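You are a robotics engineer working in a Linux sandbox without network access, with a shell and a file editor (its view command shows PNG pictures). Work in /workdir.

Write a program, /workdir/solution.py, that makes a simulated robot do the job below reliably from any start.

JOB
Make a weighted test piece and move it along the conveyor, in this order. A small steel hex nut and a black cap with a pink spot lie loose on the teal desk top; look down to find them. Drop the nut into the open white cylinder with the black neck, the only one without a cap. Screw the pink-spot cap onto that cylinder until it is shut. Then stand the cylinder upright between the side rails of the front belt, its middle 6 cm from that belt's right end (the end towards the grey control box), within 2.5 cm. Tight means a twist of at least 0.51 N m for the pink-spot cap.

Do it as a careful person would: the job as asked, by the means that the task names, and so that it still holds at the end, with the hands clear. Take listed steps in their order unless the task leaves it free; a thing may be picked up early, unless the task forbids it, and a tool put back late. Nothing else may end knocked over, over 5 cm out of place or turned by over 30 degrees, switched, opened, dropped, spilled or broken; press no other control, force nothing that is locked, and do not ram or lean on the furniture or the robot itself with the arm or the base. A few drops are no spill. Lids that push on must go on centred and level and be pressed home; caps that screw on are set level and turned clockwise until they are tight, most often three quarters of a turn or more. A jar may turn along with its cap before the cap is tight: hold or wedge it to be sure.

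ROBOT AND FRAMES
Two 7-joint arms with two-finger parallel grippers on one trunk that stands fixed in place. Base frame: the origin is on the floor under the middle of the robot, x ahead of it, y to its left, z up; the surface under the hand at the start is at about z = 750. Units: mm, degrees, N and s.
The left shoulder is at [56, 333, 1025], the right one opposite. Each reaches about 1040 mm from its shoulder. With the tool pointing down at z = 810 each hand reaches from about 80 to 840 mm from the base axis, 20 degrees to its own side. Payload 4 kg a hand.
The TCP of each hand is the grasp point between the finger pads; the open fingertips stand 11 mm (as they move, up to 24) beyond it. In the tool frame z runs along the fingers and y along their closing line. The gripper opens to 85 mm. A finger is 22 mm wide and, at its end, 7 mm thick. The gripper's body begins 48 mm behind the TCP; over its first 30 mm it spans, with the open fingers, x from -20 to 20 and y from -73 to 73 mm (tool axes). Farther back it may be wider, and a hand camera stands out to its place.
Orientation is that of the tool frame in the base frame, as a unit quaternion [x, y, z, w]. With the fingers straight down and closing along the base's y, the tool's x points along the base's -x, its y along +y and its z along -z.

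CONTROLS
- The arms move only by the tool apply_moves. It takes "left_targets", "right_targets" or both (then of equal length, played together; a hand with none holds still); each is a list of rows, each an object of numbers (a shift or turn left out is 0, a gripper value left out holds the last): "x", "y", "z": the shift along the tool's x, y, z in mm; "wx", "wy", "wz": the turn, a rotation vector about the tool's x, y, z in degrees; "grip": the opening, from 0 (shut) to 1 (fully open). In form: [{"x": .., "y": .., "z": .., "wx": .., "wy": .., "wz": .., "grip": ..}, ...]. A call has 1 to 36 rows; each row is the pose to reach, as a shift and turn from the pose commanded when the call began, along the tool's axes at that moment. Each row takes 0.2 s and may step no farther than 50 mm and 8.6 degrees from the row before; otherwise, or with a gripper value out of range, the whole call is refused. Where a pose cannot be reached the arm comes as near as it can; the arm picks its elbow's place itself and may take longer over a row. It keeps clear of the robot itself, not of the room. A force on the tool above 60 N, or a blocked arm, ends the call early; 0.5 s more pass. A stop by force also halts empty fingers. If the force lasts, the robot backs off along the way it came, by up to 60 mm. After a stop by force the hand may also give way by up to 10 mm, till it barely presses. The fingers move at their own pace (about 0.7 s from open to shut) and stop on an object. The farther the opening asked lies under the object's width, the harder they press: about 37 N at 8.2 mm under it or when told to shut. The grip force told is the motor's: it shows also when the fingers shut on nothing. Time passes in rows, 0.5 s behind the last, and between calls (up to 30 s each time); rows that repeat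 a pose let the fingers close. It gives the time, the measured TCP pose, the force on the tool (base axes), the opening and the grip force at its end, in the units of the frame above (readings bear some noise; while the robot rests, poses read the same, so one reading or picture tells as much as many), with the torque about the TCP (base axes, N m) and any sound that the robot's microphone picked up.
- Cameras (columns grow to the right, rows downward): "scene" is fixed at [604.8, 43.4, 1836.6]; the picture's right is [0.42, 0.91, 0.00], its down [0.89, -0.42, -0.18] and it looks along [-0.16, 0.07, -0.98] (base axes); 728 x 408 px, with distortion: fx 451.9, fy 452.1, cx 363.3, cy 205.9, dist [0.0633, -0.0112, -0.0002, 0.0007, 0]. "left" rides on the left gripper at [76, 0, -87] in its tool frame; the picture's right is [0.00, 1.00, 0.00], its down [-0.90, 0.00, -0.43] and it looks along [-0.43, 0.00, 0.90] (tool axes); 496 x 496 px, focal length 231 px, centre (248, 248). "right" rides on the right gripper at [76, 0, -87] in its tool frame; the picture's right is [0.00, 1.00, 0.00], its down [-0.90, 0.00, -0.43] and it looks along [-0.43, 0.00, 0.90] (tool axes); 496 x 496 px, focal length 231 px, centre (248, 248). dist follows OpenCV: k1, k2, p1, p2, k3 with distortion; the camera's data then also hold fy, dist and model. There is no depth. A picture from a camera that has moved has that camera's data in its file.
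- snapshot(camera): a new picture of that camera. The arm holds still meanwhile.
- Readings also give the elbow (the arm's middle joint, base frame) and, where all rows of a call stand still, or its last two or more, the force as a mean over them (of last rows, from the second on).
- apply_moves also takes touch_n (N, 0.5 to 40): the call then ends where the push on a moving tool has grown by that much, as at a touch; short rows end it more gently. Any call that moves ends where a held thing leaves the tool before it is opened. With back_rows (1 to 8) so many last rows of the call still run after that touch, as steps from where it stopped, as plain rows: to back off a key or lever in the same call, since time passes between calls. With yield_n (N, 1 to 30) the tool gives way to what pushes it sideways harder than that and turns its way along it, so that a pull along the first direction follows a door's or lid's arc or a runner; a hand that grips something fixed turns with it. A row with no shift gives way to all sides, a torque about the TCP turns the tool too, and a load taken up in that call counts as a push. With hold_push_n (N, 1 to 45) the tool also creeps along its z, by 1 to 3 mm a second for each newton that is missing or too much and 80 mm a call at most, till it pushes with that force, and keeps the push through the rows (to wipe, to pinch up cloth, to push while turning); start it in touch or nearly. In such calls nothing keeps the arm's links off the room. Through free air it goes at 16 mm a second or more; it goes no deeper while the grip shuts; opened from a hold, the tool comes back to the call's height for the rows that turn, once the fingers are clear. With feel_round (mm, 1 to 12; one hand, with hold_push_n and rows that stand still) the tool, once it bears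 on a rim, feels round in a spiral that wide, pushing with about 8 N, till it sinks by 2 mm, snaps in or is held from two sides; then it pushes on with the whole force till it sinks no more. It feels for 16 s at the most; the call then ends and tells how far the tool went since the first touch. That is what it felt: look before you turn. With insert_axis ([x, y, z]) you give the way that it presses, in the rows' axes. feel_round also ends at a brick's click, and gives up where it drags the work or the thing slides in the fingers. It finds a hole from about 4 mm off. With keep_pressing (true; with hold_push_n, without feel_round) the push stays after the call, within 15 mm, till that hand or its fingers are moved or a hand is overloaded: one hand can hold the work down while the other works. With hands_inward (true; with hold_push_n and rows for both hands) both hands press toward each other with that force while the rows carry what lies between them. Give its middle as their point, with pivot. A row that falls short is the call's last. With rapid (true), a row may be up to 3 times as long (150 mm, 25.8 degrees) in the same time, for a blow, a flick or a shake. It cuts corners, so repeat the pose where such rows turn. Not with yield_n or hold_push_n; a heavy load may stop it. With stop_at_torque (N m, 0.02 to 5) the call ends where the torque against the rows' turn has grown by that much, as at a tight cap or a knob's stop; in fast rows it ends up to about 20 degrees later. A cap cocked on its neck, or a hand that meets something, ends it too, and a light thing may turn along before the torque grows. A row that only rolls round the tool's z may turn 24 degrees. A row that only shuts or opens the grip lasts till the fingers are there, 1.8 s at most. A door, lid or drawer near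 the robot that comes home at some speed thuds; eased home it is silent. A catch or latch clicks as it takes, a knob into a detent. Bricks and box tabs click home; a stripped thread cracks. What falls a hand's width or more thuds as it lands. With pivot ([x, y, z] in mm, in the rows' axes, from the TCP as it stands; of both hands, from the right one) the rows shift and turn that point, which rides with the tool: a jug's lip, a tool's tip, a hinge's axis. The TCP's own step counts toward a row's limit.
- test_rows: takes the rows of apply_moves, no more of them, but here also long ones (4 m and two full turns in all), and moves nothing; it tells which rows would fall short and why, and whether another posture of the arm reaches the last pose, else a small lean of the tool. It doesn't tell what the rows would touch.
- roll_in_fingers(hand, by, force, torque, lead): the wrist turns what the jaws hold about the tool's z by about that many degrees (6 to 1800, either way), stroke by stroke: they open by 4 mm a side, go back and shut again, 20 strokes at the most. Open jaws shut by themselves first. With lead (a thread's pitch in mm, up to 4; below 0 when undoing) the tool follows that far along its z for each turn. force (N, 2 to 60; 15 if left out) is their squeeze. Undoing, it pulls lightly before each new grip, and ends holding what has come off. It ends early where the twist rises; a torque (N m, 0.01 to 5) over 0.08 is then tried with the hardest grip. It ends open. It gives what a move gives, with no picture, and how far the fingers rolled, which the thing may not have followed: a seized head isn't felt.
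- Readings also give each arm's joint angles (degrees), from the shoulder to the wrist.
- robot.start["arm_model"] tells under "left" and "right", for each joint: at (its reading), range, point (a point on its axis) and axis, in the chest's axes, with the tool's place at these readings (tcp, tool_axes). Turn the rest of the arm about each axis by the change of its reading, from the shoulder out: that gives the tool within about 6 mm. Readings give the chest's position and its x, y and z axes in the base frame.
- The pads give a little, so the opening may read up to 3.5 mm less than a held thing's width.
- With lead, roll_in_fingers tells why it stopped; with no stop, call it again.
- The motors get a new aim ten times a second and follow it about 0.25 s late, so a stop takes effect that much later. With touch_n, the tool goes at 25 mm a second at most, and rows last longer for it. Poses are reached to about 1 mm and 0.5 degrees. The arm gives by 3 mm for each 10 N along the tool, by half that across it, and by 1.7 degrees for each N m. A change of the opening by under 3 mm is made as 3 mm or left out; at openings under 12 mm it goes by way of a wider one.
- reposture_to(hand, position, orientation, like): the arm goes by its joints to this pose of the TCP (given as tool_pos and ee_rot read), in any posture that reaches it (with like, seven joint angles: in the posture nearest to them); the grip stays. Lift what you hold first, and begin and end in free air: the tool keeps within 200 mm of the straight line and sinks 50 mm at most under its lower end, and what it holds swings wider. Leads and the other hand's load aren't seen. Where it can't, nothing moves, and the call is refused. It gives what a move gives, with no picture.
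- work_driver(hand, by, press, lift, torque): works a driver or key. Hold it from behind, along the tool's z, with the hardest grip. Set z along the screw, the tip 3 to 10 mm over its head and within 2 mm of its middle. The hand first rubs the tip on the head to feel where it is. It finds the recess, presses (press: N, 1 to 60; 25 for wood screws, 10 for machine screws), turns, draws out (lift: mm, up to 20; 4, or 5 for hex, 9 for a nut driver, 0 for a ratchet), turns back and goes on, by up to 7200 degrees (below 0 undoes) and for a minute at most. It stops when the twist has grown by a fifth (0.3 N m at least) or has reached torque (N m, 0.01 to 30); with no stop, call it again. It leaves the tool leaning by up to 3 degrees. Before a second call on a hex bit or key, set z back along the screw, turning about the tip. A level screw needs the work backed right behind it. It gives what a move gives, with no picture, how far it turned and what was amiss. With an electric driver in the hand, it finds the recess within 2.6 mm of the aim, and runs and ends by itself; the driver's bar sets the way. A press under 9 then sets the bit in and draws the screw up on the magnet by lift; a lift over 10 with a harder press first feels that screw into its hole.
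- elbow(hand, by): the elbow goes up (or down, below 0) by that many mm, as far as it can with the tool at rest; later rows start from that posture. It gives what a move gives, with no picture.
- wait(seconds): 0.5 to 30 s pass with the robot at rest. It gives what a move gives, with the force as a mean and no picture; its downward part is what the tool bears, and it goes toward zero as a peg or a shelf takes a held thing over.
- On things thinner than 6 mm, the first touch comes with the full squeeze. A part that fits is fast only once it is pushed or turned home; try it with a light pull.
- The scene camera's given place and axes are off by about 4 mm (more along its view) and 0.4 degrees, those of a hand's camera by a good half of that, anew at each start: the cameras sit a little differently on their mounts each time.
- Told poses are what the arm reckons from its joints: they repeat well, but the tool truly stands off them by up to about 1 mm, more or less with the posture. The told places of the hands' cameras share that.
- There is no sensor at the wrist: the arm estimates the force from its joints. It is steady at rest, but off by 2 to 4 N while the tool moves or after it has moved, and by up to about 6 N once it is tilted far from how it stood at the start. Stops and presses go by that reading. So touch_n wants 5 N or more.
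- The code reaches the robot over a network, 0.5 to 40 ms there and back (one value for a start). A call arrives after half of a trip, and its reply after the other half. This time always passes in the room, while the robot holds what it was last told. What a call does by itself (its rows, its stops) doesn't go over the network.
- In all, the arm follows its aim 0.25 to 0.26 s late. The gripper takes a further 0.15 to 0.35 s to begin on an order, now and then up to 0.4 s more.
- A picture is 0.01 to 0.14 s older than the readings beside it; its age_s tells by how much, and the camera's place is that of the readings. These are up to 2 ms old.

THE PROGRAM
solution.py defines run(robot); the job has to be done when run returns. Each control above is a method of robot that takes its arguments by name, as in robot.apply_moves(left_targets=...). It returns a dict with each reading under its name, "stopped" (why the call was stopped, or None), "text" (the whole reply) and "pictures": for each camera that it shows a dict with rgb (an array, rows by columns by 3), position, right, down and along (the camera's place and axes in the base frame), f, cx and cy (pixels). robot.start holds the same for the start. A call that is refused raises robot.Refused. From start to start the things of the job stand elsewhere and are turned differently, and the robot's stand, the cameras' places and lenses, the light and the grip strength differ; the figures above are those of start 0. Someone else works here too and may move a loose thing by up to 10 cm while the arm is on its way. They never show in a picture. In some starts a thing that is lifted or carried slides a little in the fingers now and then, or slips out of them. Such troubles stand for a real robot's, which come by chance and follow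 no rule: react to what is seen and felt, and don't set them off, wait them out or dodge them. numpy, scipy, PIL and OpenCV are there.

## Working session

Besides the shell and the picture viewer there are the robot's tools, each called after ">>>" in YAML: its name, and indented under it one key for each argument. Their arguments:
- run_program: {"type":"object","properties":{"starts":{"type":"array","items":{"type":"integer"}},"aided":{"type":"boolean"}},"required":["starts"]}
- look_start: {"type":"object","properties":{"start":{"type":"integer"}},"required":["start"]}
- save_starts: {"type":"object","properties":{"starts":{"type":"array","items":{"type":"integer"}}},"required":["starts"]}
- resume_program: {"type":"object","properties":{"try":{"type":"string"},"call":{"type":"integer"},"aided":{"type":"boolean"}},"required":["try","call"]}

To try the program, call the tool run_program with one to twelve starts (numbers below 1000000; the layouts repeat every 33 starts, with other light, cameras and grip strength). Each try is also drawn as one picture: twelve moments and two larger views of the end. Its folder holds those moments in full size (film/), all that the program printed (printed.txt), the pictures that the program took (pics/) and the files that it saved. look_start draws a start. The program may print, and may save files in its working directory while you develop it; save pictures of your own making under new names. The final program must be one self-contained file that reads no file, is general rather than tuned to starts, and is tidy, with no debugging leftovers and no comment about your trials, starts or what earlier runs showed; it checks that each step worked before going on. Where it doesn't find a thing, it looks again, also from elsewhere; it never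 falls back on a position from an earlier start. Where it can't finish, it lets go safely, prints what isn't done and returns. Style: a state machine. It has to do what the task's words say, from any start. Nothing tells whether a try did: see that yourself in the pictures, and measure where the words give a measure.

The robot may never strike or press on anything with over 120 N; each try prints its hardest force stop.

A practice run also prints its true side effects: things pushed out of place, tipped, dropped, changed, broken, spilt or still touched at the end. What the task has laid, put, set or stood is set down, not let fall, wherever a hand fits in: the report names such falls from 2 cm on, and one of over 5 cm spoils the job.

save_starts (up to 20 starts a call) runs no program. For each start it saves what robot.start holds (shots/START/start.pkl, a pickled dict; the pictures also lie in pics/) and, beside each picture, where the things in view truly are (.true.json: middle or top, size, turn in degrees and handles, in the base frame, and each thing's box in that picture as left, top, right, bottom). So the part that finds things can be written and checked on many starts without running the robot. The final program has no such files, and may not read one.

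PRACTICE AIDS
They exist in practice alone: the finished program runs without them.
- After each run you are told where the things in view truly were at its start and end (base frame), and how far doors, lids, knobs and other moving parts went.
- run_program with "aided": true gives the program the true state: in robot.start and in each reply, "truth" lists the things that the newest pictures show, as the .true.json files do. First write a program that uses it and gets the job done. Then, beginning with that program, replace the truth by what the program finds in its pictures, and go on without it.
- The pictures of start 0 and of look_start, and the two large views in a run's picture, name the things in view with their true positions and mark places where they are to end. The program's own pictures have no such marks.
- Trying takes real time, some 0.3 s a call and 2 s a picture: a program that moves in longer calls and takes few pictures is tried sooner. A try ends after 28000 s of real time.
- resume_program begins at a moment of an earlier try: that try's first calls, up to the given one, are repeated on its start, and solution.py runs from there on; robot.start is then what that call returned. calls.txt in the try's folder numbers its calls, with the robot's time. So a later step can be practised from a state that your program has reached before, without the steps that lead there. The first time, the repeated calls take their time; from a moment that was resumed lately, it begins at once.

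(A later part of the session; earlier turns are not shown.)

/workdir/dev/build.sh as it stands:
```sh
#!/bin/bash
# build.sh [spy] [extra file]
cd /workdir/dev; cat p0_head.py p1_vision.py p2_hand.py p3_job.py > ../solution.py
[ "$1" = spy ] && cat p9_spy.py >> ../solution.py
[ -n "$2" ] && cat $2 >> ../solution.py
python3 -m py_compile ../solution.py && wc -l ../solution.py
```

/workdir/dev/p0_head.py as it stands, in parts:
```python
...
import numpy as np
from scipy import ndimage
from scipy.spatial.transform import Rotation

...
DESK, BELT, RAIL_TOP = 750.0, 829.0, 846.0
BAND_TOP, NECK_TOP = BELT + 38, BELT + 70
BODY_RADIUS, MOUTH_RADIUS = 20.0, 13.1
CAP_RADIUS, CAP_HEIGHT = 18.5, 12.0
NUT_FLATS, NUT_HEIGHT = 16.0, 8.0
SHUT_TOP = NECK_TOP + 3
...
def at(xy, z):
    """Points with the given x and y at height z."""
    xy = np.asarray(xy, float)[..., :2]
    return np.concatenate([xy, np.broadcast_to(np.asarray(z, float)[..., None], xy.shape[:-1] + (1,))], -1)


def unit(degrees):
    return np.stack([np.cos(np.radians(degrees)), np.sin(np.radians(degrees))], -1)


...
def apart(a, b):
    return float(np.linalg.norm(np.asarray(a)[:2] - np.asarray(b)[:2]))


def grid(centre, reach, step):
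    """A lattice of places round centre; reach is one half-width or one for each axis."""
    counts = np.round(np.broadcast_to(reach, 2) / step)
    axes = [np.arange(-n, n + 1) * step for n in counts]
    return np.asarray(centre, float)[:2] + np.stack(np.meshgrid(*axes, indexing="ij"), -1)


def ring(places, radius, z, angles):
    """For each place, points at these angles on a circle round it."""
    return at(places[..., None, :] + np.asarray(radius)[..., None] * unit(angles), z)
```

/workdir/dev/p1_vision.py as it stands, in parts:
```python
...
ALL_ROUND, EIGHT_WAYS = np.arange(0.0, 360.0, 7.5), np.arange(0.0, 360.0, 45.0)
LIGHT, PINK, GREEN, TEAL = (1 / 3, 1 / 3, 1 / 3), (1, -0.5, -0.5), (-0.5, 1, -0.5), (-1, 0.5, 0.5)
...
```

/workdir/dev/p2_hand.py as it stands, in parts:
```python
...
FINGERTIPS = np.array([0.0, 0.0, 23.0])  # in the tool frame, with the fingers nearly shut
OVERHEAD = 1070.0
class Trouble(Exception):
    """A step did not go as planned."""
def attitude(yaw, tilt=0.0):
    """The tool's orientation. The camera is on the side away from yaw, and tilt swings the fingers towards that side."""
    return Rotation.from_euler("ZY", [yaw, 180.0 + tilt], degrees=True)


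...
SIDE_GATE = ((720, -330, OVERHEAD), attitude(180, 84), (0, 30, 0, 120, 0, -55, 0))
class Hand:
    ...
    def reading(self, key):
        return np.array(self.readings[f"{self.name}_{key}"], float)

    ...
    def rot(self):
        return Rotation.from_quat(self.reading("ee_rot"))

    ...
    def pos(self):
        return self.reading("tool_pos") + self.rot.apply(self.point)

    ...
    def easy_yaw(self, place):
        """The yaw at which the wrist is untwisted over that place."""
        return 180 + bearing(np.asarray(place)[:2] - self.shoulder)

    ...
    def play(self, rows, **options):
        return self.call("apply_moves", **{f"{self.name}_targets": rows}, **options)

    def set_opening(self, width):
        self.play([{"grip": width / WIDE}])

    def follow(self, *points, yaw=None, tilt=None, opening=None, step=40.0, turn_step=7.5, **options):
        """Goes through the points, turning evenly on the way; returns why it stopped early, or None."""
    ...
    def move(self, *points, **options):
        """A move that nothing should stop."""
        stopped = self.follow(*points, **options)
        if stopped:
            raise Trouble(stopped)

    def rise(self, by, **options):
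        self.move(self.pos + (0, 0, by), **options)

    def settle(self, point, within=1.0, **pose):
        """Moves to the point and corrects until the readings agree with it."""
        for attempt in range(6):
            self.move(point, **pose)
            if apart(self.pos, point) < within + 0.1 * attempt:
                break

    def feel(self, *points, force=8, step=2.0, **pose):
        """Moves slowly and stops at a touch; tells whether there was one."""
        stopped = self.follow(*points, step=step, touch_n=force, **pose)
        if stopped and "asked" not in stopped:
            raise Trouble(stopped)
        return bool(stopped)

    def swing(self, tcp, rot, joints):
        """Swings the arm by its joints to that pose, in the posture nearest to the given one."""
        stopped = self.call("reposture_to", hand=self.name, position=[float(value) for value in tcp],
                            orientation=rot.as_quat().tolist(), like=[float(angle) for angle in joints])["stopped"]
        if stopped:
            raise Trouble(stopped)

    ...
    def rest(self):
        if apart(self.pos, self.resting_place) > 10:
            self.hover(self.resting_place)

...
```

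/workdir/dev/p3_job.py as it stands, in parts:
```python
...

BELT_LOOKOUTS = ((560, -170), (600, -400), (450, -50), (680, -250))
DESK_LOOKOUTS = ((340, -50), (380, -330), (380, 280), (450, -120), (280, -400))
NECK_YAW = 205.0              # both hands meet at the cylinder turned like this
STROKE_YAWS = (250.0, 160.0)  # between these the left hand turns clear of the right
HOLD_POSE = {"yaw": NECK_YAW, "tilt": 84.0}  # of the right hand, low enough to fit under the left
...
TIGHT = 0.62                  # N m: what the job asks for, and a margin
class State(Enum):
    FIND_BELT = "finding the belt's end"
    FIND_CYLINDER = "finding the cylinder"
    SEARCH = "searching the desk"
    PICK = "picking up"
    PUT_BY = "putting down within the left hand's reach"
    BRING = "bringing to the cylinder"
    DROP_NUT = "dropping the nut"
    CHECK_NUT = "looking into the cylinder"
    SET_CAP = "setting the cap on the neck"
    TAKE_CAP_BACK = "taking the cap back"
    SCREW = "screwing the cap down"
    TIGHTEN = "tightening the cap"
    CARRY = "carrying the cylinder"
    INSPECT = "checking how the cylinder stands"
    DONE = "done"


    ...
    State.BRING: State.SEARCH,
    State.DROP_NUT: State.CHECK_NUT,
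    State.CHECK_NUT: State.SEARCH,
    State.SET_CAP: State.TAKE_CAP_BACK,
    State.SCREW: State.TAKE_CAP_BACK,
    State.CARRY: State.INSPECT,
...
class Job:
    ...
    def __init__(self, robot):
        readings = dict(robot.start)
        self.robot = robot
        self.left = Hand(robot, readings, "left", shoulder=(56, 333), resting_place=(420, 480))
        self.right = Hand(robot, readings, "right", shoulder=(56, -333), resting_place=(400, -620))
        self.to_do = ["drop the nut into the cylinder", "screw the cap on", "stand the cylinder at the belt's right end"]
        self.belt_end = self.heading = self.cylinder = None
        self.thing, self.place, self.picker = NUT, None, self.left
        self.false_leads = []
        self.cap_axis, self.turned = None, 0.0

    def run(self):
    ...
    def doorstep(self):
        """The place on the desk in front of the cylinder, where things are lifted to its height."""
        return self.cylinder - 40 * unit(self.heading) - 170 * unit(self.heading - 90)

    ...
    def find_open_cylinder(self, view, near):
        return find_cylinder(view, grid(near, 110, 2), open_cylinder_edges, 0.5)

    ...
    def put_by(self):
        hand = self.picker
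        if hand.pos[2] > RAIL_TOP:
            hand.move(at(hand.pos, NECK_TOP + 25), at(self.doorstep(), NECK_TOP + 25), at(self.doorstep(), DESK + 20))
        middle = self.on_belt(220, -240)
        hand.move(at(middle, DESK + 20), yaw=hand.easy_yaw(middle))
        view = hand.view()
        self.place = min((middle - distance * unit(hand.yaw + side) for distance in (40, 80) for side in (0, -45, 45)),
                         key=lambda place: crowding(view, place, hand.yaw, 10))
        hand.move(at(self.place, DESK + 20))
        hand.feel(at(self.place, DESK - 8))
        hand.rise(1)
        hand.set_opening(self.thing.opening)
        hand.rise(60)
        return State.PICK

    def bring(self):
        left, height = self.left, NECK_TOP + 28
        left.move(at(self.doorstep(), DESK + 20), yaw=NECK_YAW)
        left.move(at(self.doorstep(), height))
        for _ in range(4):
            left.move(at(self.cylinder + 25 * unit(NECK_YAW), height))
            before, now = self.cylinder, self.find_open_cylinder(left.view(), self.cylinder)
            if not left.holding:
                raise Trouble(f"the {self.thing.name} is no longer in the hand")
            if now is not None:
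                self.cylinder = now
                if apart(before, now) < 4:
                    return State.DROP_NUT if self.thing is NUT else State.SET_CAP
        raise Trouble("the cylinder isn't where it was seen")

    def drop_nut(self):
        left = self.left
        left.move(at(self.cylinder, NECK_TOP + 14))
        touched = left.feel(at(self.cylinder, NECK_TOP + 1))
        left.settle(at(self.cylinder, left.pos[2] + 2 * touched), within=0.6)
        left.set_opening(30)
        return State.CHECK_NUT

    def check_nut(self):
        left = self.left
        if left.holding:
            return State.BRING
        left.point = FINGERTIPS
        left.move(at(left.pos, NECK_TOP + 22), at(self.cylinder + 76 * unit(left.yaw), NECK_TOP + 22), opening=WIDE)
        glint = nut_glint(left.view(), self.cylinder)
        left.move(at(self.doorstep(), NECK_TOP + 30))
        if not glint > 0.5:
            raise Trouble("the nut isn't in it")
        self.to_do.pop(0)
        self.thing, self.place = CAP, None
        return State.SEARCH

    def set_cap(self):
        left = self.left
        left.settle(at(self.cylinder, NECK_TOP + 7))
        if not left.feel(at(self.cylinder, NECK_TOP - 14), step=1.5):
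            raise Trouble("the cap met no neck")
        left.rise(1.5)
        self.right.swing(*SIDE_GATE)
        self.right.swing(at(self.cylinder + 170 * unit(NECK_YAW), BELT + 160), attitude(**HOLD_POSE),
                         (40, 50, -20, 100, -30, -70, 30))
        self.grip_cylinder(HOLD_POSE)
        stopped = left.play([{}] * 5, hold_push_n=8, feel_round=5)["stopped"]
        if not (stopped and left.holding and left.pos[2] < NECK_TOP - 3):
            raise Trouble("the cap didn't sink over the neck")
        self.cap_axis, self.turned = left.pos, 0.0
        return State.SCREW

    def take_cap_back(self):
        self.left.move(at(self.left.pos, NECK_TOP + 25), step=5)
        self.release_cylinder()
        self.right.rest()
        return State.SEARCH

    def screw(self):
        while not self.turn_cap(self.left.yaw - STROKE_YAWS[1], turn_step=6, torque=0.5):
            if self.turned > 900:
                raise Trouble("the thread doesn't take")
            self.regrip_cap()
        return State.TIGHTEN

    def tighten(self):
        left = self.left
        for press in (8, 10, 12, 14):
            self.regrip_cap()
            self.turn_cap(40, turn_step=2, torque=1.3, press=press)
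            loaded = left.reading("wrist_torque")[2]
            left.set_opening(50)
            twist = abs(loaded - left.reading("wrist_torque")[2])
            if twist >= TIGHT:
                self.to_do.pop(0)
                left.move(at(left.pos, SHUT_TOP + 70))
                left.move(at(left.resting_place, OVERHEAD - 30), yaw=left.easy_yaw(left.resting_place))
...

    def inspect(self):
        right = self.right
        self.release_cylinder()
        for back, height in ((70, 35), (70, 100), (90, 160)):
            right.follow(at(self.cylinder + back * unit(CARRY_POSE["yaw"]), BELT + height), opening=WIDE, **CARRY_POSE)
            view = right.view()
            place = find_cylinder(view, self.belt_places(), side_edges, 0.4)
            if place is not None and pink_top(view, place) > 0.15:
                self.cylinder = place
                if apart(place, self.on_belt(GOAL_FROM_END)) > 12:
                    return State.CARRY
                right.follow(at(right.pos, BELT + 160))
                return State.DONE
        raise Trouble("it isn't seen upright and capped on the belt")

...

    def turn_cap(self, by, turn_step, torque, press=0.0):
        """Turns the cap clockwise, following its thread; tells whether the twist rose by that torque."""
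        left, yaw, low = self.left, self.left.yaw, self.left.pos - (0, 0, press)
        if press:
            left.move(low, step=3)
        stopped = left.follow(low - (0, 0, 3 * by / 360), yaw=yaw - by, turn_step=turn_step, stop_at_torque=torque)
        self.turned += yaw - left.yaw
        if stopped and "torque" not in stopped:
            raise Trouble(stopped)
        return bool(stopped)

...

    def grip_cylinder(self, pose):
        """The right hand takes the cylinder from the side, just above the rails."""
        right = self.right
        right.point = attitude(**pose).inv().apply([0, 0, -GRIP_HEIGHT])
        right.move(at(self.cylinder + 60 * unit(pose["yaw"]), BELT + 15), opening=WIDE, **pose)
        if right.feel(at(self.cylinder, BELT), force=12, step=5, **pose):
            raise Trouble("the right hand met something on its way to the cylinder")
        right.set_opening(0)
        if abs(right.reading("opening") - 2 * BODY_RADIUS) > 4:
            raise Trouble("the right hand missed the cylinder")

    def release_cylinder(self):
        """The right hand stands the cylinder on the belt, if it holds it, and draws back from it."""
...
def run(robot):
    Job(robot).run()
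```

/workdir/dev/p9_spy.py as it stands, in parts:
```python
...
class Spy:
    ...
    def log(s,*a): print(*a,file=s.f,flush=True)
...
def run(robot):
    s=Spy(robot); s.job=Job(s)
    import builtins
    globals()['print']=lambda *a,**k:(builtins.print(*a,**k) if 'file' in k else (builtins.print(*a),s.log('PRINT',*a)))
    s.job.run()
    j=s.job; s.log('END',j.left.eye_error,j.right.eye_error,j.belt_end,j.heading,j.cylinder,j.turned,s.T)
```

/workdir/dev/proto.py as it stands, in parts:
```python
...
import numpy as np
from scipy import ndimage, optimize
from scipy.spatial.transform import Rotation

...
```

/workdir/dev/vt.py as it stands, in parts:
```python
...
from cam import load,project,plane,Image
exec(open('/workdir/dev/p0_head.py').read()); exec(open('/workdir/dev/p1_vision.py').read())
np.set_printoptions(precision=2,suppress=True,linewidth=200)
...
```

View /tmp/m.png

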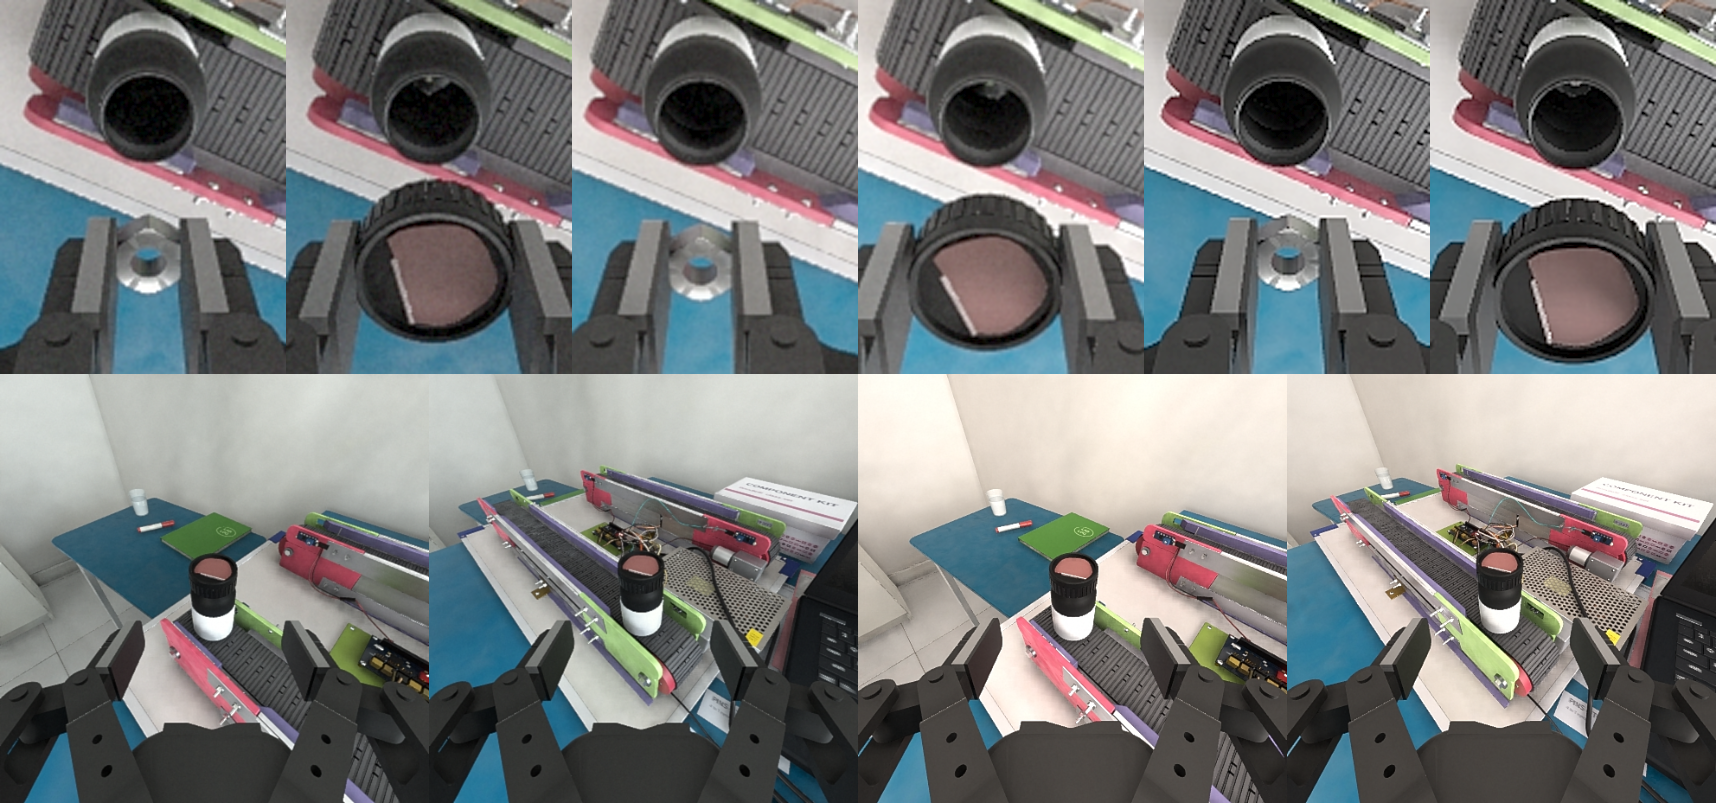

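```bash
cd /workdir && python3 - <<'E'
s=open('dev/p0_head.py').read()
s=s.replace("from scipy import ndimage\n","from scipy import ndimage, optimize\n")
open('dev/p0_head.py','w').write(s)

s=open('dev/p2_hand.py').read()
s+='''

class Grasp:
    """How a thing looked in the fingers when it was taken, so that a slide shows in a later picture."""

    def __init__(self, hand, thing):
        self.hand, self.thing, self.point = hand, thing, hand.point
        self.pattern = self.read(hand.view(), np.zeros(6))

    def read(self, view, slide):
        marks = self.point + slide[:3] + Rotation.from_rotvec(slide[3:], degrees=True).apply(self.thing.marks)
        values = view.read(self.thing.quality, self.hand.reading("tool_pos") + self.hand.rot.apply(marks))
        return np.nan_to_num((values - values.mean()) / (values.std() + 0.01))

    def slide(self, view):
        """The thing's shift and turn in the tool frame; None if it isn't recognised."""
        def misfit(amounts):
            return np.mean((self.read(view, amounts @ self.thing.freedoms) - self.pattern) ** 2)

        count = len(self.thing.freedoms)
        best = np.zeros(count)
        for size in (3.0, -1.5):
            simplex = best + np.vstack([np.zeros(count), size * np.eye(count)])
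            best = optimize.minimize(misfit, best, method="Nelder-Mead", options={"initial_simplex": simplex, "xatol": 0.03}).x
        return best @ self.thing.freedoms if misfit(best) < 0.4 else None
'''
open('dev/p2_hand.py','w').write(s)

s=open('dev/p3_job.py').read()
a=s.index("Thing = "); b=s.index("BELT_LOOKOUTS")
s=s[:a]+'''# Marks are the points of a held thing (tool axes, from its foot) at which its colour quality is watched.
# Freedoms are the slides that the hand's camera can tell apart, and most_slide (mm) what can be made up for.
Thing = namedtuple("Thing", "name likeness fit opening widths fingers_over_desk marks quality freedoms most_slide")
NUT = Thing("nut", nut_likeness, fit_nut, opening=36.0, widths=(4.0, 21.0), fingers_over_desk=3.0,
            marks=at(grid((-10, 0), (4.5, 4), 0.5).reshape(-1, 2), -NUT_HEIGHT), quality=TEAL,
            freedoms=np.array([[0.82, 0, 0.57, 0, 0, 0]]), most_slide=2.0)
CAP = Thing("cap", cap_likeness, fit_cap, opening=56.0, widths=(33.0, 39.0), fingers_over_desk=4.7,
            marks=ring(np.zeros(2), np.arange(5.0, 16.6, 0.5)[:, None], 3 - CAP_HEIGHT, ALL_ROUND).reshape(-1, 3),
            quality=PINK, freedoms=np.eye(6)[[0, 1, 2, 4, 5]], most_slide=6.0)

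'''+s[b:]
s=s.replace('''    TAKE_CAP_BACK = "taking the cap back"
    SCREW = "screwing the cap down"
''','''    HOLD = "taking hold of the cylinder"
    START_THREAD = "starting the cap on its thread"
    SCREW = "screwing the cap down"
    TAKE_CAP_BACK = "taking the cap off again"
''')
s=s.replace('''    State.SET_CAP: State.TAKE_CAP_BACK,
''','''    State.SET_CAP: State.SEARCH,
    State.START_THREAD: State.TAKE_CAP_BACK,
''')
s=s.replace('''        self.false_leads = []
        self.cap_axis''','''        self.false_leads, self.grasp, self.fresh_grips = [], None, 0
        self.cap_axis''')
s=s.replace('''        self.false_leads = []
        hand.rise(20, step=10)''','''        self.false_leads, self.grasp = [], Grasp(hand, thing)
        hand.rise(20, step=10)''')
s=s.replace('''            hand.move(at(hand.pos, NECK_TOP + 25), at(self.doorstep(), NECK_TOP + 25), at(self.doorstep(), DESK + 20))
''','''            hand.move(at(hand.pos, NECK_TOP + 25), at(self.doorstep(), NECK_TOP + 25))
            if hand.feel(at(self.doorstep(), DESK + 20), force=12, step=10):
                raise Trouble("something is in the way")
''')
a=s.index("    def bring(self):"); b=s.index("    def drop_nut(self):")
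s=s[:a]+'''    def bring(self):
        self.left.move(at(self.doorstep(), DESK + 20), yaw=NECK_YAW)
        self.left.move(at(self.doorstep(), NECK_TOP + 28))
        return State.AIM

    def aim(self):
        left = self.left
        left.move(at(self.cylinder + 25 * unit(NECK_YAW), NECK_TOP + 28))
        view = left.view()
        if not left.holding:
            raise Trouble(f"the {self.thing.name} is no longer in the hand")
        before, now = self.cylinder, self.find_open_cylinder(view, self.cylinder)
        if now is None:
            raise Trouble("the cylinder isn't where it was seen")
        self.cylinder = now
        if apart(before, now) > 4:
            return State.AIM
        slide = self.grasp.slide(view)
        if slide is None or np.linalg.norm(slide[:3]) > self.thing.most_slide or abs(slide[4]) > 4:
            self.fresh_grips += 1
            if self.fresh_grips <= 3:
                raise Trouble(f"the {self.thing.name} has slid in the fingers")
        if slide is not None:
            left.point = self.grasp.point + slide[:3] * (1, 0, 1)
        return State.DROP_NUT if self.thing is NUT else State.SET_CAP

'''+s[b:]
s=s.replace('''    DROP_NUT = "dropping''','''    AIM = "aiming at the neck"
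    DROP_NUT = "dropping''').replace('''    State.DROP_NUT: State.CHECK_NUT,
''','''    State.AIM: State.SEARCH,
    State.DROP_NUT: State.CHECK_NUT,
''').replace('''        if left.holding:
            return State.BRING
''','''        if left.holding:
            return State.PUT_BY
''').replace("self.thing, self.place = CAP, None","self.thing, self.place, self.fresh_grips = CAP, None, 0")
a=s.index("    def set_cap(self):"); b=s.index("    def inspect(self):")
s=s[:a]+'''    def set_cap(self):
        self.left.settle(at(self.cylinder, NECK_TOP + 8))
        self.left.feel(at(self.cylinder, NECK_TOP - 20), step=1.5)
        self.left.rise(1.5)
        return State.HOLD

    def hold(self):
        if self.right.sideways:
            self.release_cylinder()
        else:
            self.right.swing(*SIDE_GATE)
            self.right.swing(at(self.cylinder + 170 * unit(NECK_YAW), BELT + 160), attitude(**HOLD_POSE),
                             (40, 50, -20, 100, -30, -70, 30))
        self.grip_cylinder(HOLD_POSE)
        return State.START_THREAD

    def start_thread(self):
        left, across = self.left, unit(NECK_YAW + 90)
        left.play([{}] * 5, hold_push_n=8, feel_round=6)
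        self.cap_axis = at(self.cylinder + (left.pos[:2] - self.cylinder) @ across * across, SHUT_TOP - CAP_HEIGHT)
        left.point = left.rot.inv().apply(at(self.cap_axis, left.pos[2]) - left.reading("tool_pos"))
        self.turned = 0.0
        self.turn_cap(left.yaw - STROKE_YAWS[1], press=2)
        if not self.cap_is_fast():
            raise Trouble("the thread didn't take")
        return State.SCREW

    def screw(self):
        while self.turned < 900:
            self.regrip_cap(STROKE_YAWS[0])
            self.turn_cap(STROKE_YAWS[0] - STROKE_YAWS[1])
            if self.release_cap() > 0.2:
                if self.turned < 150:
                    raise Trouble("the cap binds too early")
                return State.TIGHTEN
        raise Trouble("the cap turns on without getting tight")

    def take_cap_back(self):
        for _ in range(6):
            if self.left.holding and not self.cap_is_fast():
                self.release_cylinder()
                self.right.rest()
                return State.PUT_BY
            self.regrip_cap(STROKE_YAWS[1])
            self.turn_cap(STROKE_YAWS[1] - STROKE_YAWS[0], torque=1.0)
        raise Trouble("the cap doesn't come off")

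    def tighten(self):
        left = self.left
        for press in (8, 10, 12, 14):
            self.regrip_cap(STROKE_YAWS[0])
            self.turn_cap(40, turn_step=2, torque=1.3, press=press)
            twist = self.release_cap()
            if twist >= TIGHT:
                self.to_do.pop(0)
                left.move(at(left.pos, SHUT_TOP + 70))
                left.move(at(left.resting_place, OVERHEAD - 30), yaw=left.easy_yaw(left.resting_place))
                return State.INSPECT
        raise Trouble(f"the twist is only {twist:.2f} N m")

'''+s[b:]
a=s.index("    def turn_cap(self"); b=s.index("    def grip_cylinder(self")
s=s[:a]+'''    def turn_cap(self, by, turn_step=6, torque=0.6, press=0):
        """Turns the cap clockwise, following its thread, unless the twist grows by that torque; press is in mm."""
        left, yaw, low = self.left, self.left.yaw, self.left.pos - (0, 0, press)
        if press:
            left.move(low, step=3)
        stopped = left.follow(left.pos - (0, 0, THREAD_PITCH * by / 360), yaw=yaw - by, turn_step=turn_step,
                              stop_at_torque=torque)
        self.turned += yaw - left.yaw
        if stopped and "torque" not in stopped:
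            raise Trouble(stopped)

    def cap_is_fast(self):
        """Pulls lightly at the cap, and lifts it clear if no thread holds it."""
        return self.left.feel(at(self.left.pos, NECK_TOP + 15), force=9, step=1)

    def release_cap(self):
        """Opens the fingers and returns the twist that they bore: what the torque reading drops by."""
        loaded = self.left.reading("wrist_torque")[2]
        self.left.set_opening(50)
        return loaded - self.left.reading("wrist_torque")[2]

    def regrip_cap(self, yaw):
        left = self.left
        if left.reading("opening") < 45:
            self.release_cap()
        left.point = FINGERTIPS + (0, 0, 1.5)
        left.settle(self.cap_axis, yaw=yaw)
        left.set_opening(0)
        if not CAP.widths[0] < left.reading("opening") < CAP.widths[1]:
            raise Trouble("the fingers missed the cap")

'''+s[b:]
open('dev/p3_job.py','w').write(s)
s=open('dev/p0_head.py').read()
s=s.replace("CAP_RADIUS, CAP_HEIGHT = 18.5, 12.0","CAP_RADIUS, CAP_HEIGHT, THREAD_PITCH = 18.5, 12.0, 3.0")
open('dev/p0_head.py','w').write(s)
s=open('dev/p9_spy.py').read()
s=s.replace('''    s.job.run()
''','''    def tap(owner,name):
        f=owner[name] if isinstance(owner,dict) else getattr(owner,name)
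        def g(*a,**k):
            r=f(*a,**k); s.log('TAP',name,None if r is None else np.round(r,2).tolist()); return r
        owner.__setitem__(name,g) if isinstance(owner,dict) else setattr(owner,name,g)
    tap(Grasp,'slide'); tap(Job,'release_cap'); tap(globals(),'nut_glint'); tap(globals(),'pink_top')
    s.job.run()
''')
open('dev/p9_spy.py','w').write(s)
E
dev/build.sh spy; grep -E '^#10[456] ' runs/015_start20/log.txt | cut -c1-90; sed -n '100,108p' runs/015_start20/calls.txt | cut -c1-300
```

```text
954 ../solution.py
#104 180.1 tighten aL [600.7, 237.5, 890.0] y250 t-0 F [-2, 0, 0] Tz 0.19 -0.36 o 37.2 39 
#105 181.2 tighten aL [600.9, 237.4, 889.9] y250 t-0 F [-5, 1, 12] Tz 0.18 -0.35 o 37.2 38
#106 188.3 tighten aL [603.2, 237.7, 888.9] y212 t1 F [-2, 1, 21] Tz 0.9 -1.02 o 37.2 38 q
100 174.2 s apply_moves
101 176.1 s apply_moves
102 177.6 s apply_moves
103 178.3 s apply_moves
104 180.1 s apply_moves
105 181.2 s apply_moves
106 188.3 s apply_moves
107 190.2 s apply_moves
108 191.3 s apply_moves
```

```bash
cd /workdir; cat dev/build.sh; wc -l dev/p*.py; cat dev/p0_head.py dev/p1_vision.py
```

```text
#!/bin/bash
# build.sh [spy] [extra file]
cd /workdir/dev; cat p0_head.py p1_vision.py p2_hand.py p3_job.py > ../solution.py
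[ "$1" = spy ] && cat p9_spy.py >> ../solution.py
[ -n "$2" ] && cat $2 >> ../solution.py
python3 -m py_compile ../solution.py && wc -l ../solution.py
   53 dev/p0_head.py
  198 dev/p1_vision.py
  204 dev/p2_hand.py
  449 dev/p3_job.py
   50 dev/p9_spy.py
  182 dev/proto.py
 1136 total
"""Make a weighted test piece: nut into the open cylinder, cap screwed on, cylinder stood at the belt's right end.

The left hand works from above with the nut and the cap. The right hand holds the cylinder from the side and
carries it along the belt. Lengths are in mm and angles in degrees, in the base frame.
"""
import math
from collections import Counter, namedtuple
from enum import Enum

import cv2
import numpy as np
from scipy import ndimage, optimize
from scipy.spatial.transform import Rotation

# Heights of the work place and sizes of the things.
DESK, BELT, RAIL_TOP = 750.0, 829.0, 846.0
BAND_TOP, NECK_TOP = BELT + 38, BELT + 70
BODY_RADIUS, MOUTH_RADIUS = 20.0, 13.1
CAP_RADIUS, CAP_HEIGHT, THREAD_PITCH = 18.5, 12.0, 3.0
NUT_FLATS, NUT_HEIGHT = 16.0, 8.0
SHUT_TOP = NECK_TOP + 3
PLATE_SIDE, PLATE_FROM, PLATE_TO = 33.0, 13.0, 126.0  # the green side plates, from the middle of the belt's right end
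GOAL_FROM_END = 60.0


def at(xy, z):
    """Points with the given x and y at height z."""
    xy = np.asarray(xy, float)[..., :2]
    return np.concatenate([xy, np.broadcast_to(np.asarray(z, float)[..., None], xy.shape[:-1] + (1,))], -1)


def unit(degrees):
    return np.stack([np.cos(np.radians(degrees)), np.sin(np.radians(degrees))], -1)


def bearing(vector):
    return np.degrees(np.arctan2(vector[..., 1], vector[..., 0]))


def apart(a, b):
    return float(np.linalg.norm(np.asarray(a)[:2] - np.asarray(b)[:2]))


def grid(centre, reach, step):
    """A lattice of places round centre; reach is one half-width or one for each axis."""
    counts = np.round(np.broadcast_to(reach, 2) / step)
    axes = [np.arange(-n, n + 1) * step for n in counts]
    return np.asarray(centre, float)[:2] + np.stack(np.meshgrid(*axes, indexing="ij"), -1)


def ring(places, radius, z, angles):
    """For each place, points at these angles on a circle round it."""
    return at(places[..., None, :] + np.asarray(radius)[..., None] * unit(angles), z)


# ---------------------------------------------------------------- seeing

ALL_ROUND, EIGHT_WAYS = np.arange(0.0, 360.0, 7.5), np.arange(0.0, 360.0, 45.0)
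LIGHT, PINK, GREEN, TEAL = (1 / 3, 1 / 3, 1 / 3), (1, -0.5, -0.5), (-0.5, 1, -0.5), (-1, 0.5, 0.5)


class View:
    """A picture that is read at places of the room. Colours are logarithms, so contrasts don't depend on the light."""

    def __init__(self, picture, eye_shift=0.0):
        self.picture = picture
        self.eye = np.asarray(picture["position"], float) + eye_shift
        self.axes = np.array([picture[key] for key in ("right", "down", "along")], float)
        self.logs = np.log(np.asarray(picture["rgb"], np.float32) + 25)

    def colour(self, points):
        """The colours at these points; NaN outside the picture."""
        camera = self.picture
        x, y, depth = np.moveaxis((points - self.eye) @ self.axes.T, -1, 0)
        depth = np.maximum(depth, np.hypot(x, y) / 1.6)
        x, y = x / depth, y / depth
        k1, k2, p1, p2, k3 = camera.get("dist", np.zeros(5))
        r2 = x * x + y * y
        scale = 1 + r2 * (k1 + r2 * (k2 + r2 * k3))
        x, y = x * scale + 2 * p1 * x * y + p2 * (r2 + 2 * x * x), y * scale + 2 * p2 * x * y + p1 * (r2 + 2 * y * y)
        pixels = np.stack([camera["cx"] + camera["f"] * x, camera["cy"] + camera.get("fy", camera["f"]) * y], -1) - 0.5
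        count = pixels.size // 2
        table = np.resize(pixels.astype(np.float32), (count // 1024 + 1, 1024, 2))
        colours = cv2.remap(self.logs, table, None, cv2.INTER_LINEAR, borderValue=(np.nan,) * 3)
        return colours.reshape(-1, 3)[:count].reshape(points.shape)

    def read(self, quality, points):
        return self.colour(points) @ np.array(quality, np.float32)

    def contrast(self, quality, more, less, full=1.0):
        """Mean lead in that quality of the first points over the second, -1 to 1; no pair counts for more than full."""
        return np.tanh(np.nan_to_num(self.read(quality, more) - self.read(quality, less)) / full).mean(-1)

    def facing(self, places, angles):
        """Angles round each place, counted from its side that faces the camera."""
        return bearing(self.eye[:2] - places)[..., None] + angles


def unlike(a, b):
    """How far two colours differ; a mere shadow counts little."""
    step = np.nan_to_num(a - b)
    return np.linalg.norm(step - 0.75 * step.mean(-1, keepdims=True), axis=-1)


def refine(score, place, reach=5):
    """The best-scoring place within reach, and its score."""
    for span, step in ((reach, 0.8), (0.8, 0.2)):
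        places = grid(place, span, step).reshape(-1, 2)
        scores = score(places)
        place = places[scores.argmax()]
    return place, float(scores.max())


def peaks(places, scores, least):
    """The few best separate places of a lattice."""
    scores = np.nan_to_num(scores, nan=-1.0)
    tops = (scores == ndimage.maximum_filter(scores, 15)) & (scores > least)
    return list(places[tops][np.argsort(-scores[tops])][:4])


def nut_likeness(view, places):
    """A grey spot of the nut's size on an even ground."""
    z = DESK + NUT_HEIGHT
    spot = view.colour(ring(places, 6.0, z, EIGHT_WAYS)).mean(-2)
    around = view.colour(ring(places, 15.0, z, EIGHT_WAYS))
    ground = np.median(around, -2)
    uneven = np.sort(unlike(around, ground[..., None, :]), -1)[..., -4:-1].mean(-1)
    plausible = (ground.max(-1) > math.log(80)) & (spot @ TEAL < ground @ TEAL) & (spot @ PINK < 0.15)
    return np.where(plausible, unlike(spot, ground) - 1.5 * uneven, 0.0)


def fit_nut(view, place):
    """Place of the nut and the hand's yaws that take it by its flats; None if it isn't there."""
    top = DESK + NUT_HEIGHT
    middle, score = refine(lambda places: view.contrast(
        LIGHT, ring(places, 5.6, top, ALL_ROUND), ring(places, 2.8, top, ALL_ROUND)), place)
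    ground = np.median(view.colour(ring(place, 17.0, top, ALL_ROUND)), 0)
    if score > 0.55:
        corners = unlike(view.colour(ring(middle, 0.53 * NUT_FLATS, top, ALL_ROUND)), ground)
        return middle, bearing(corners @ unit(6 * ALL_ROUND)) / 6 + np.arange(0.0, 420.0, 60.0)
    if nut_likeness(view, place) > 0.3:
        return place, ALL_ROUND  # no hole shows: it stands on edge
    return None


def cap_likeness(view, places):
    """A pink spot in a dark ring."""
    z = DESK + CAP_HEIGHT
    spot, rim, around = (view.colour(ring(places, radius, z, EIGHT_WAYS)) for radius in (5.0, 16.5, 30.0))
    pink = np.median(spot @ PINK, -1) - np.maximum(np.median(rim @ PINK, -1), np.median(around @ PINK, -1))
    dark = np.sort(np.minimum(around.max(-1), spot.max(-1)) - rim.max(-1), -1)[..., 1]
    return np.minimum(2 * pink, dark)


def fit_cap(view, place):
    """Place of the cap and the hand's yaws that can take it; None if it isn't there."""
    def dark_outline(places):
        near_side = (view.eye[:2] - place) @ unit(ALL_ROUND).T > CAP_RADIUS
        z = np.where(near_side, DESK, DESK + CAP_HEIGHT)
        return view.contrast(LIGHT, *(ring(places, CAP_RADIUS + margin, z, ALL_ROUND) for margin in (1.2, -1.0)))

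    middle, score = refine(dark_outline, place)
    return (middle, ALL_ROUND) if score > 0.22 else None


def cylinder_likeness(view, places):
    """A white band under a black shoulder and neck, standing on the belt."""
    front = view.facing(places, np.arange(-60.0, 61.0, 30.0))
    band = ring(places, BODY_RADIUS, BAND_TOP - 9, front)
    return np.minimum(view.contrast(LIGHT, band, ring(places, BODY_RADIUS - 2, BAND_TOP + 6, front)),
                      view.contrast(LIGHT, band, ring(places, MOUTH_RADIUS, NECK_TOP - 8, front)))


def band_edges(view, places):
    """How well the upper edge and the two sides of the white band fit."""
    front = view.facing(places, np.arange(-70.0, 71.0, 5.0))
    sides, z = view.facing(places, np.repeat([-84.0, 84.0], 6)), np.tile(np.linspace(BELT + 12, BAND_TOP - 4, 6), 2)
    return (view.contrast(LIGHT, *(ring(places, BODY_RADIUS + d, BAND_TOP - d, front) for d in (0.7, -0.7))),
            view.contrast(LIGHT, *(ring(places, BODY_RADIUS + d, z, sides) for d in (-1.0, 1.0))))


def open_cylinder_edges(view, places):
    """The fit of band and mouth, for a view from above."""
    mouth = view.contrast(LIGHT, *(ring(places, MOUTH_RADIUS + d, NECK_TOP, ALL_ROUND) for d in (0.8, -0.8)), 0.5)
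    return (band_edges(view, places)[0] + mouth) / 2


def side_edges(view, places):
    """The fit of the band, for a view from the side."""
    upper, sides = band_edges(view, places)
    return 0.7 * upper + 0.3 * sides


def find_cylinder(view, places, edges, least):
    """Where among these places the cylinder stands upright, or None."""
    fits = [refine(lambda near: edges(view, near), place, 6)
            for place in peaks(places, cylinder_likeness(view, places), 0.3)]
    place, score = max(fits, key=lambda fit: fit[1], default=(None, 0.0))
    return place if score > least else None


def belt_end_likeness(view, ends, heading):
    """Green plates on both sides, as only the front belt's right end has them, and purple rails running on from there."""
    def points(along, across):
        along, across = np.broadcast_arrays(np.asarray(along, float), across)
        return at(ends[..., None, :] + along[:, None] * unit(heading) + across[:, None] * unit(heading - 90), RAIL_TOP)

    plate, tail = np.linspace(PLATE_FROM + 8, PLATE_TO - 8, 4), PLATE_TO - np.array([6, 6, 28, 28])
    rail = PLATE_TO + np.linspace(20, 200, 6)
    scores = []
    for side in (-PLATE_SIDE, PLATE_SIDE):
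        pairs = ((points(plate, side), points(plate, 0.0)),
                 (points(tail, side), points(tail, side + np.array([-5, 5, -5, 5]))),
                 (points([PLATE_FROM + 5, PLATE_TO - 2], side), points([PLATE_FROM - 7, PLATE_TO + 2], side)),
                 (points(rail, side), points(rail, side - math.copysign(5.5, side))))
        scores.append(sum(view.contrast(GREEN, *pair, 0.3) for pair in pairs) / len(pairs))
    return np.mean(scores, 0) - np.ptp(scores, 0) / 3


def find_belt_end(view, near, reach, least):
    """The middle of the front belt's right end and the heading of the belt from there, or None."""
    ends = grid(near, reach, 2.5).reshape(-1, 2)
    green = [view.read(GREEN, at(ends + (side, PLATE_FROM + 20), RAIL_TOP)) for side in (-PLATE_SIDE, 0, PLATE_SIDE)]
    ends = ends[np.minimum(green[0], green[2]) > green[1] + 0.05]
    if not len(ends):
        return None
    headings = np.arange(70.0, 110.1, 1.0)
    scores = np.array([belt_end_likeness(view, ends, heading) for heading in headings])
    row, column = np.unravel_index(scores.argmax(), scores.shape)
    end, score = refine(lambda places: belt_end_likeness(view, places, headings[row]), ends[column], 3)
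    return (end, headings[row]) if score > least else None


def crowding(view, place, yaw, opening):
    """The share of the ground under and beside the fingers that isn't bare."""
    ground = np.median(view.colour(ring(place, opening / 2, DESK, ALL_ROUND)), 0)
    spots = grid((opening / 2 + 14, 0), (14, 12), 4).reshape(-1, 2) @ unit(np.array([yaw + 90, yaw]))
    return np.mean(unlike(view.colour(at(place + np.vstack([spots, -spots]), DESK + 5)), ground) > 0.35)


def nut_glint(view, cylinder):
    """Seen from straight above: how much lighter the lightest part of the cylinder's floor is than the darkest."""
    places = grid(cylinder, 14, 1).reshape(-1, 2)
    light = view.read(LIGHT, at(places[np.linalg.norm(places - cylinder, axis=1) < 14], BELT + 10))
    return float(np.subtract(*np.percentile(light, [94, 10])))


def pink_top(view, cylinder):
    """How clearly a pink spot in a black rim shows where a shut cap's top belongs."""
    return view.contrast(PINK, ring(cylinder, 5.0, SHUT_TOP - 2, ALL_ROUND),
                         ring(cylinder, CAP_RADIUS - 1.5, SHUT_TOP, ALL_ROUND))
```

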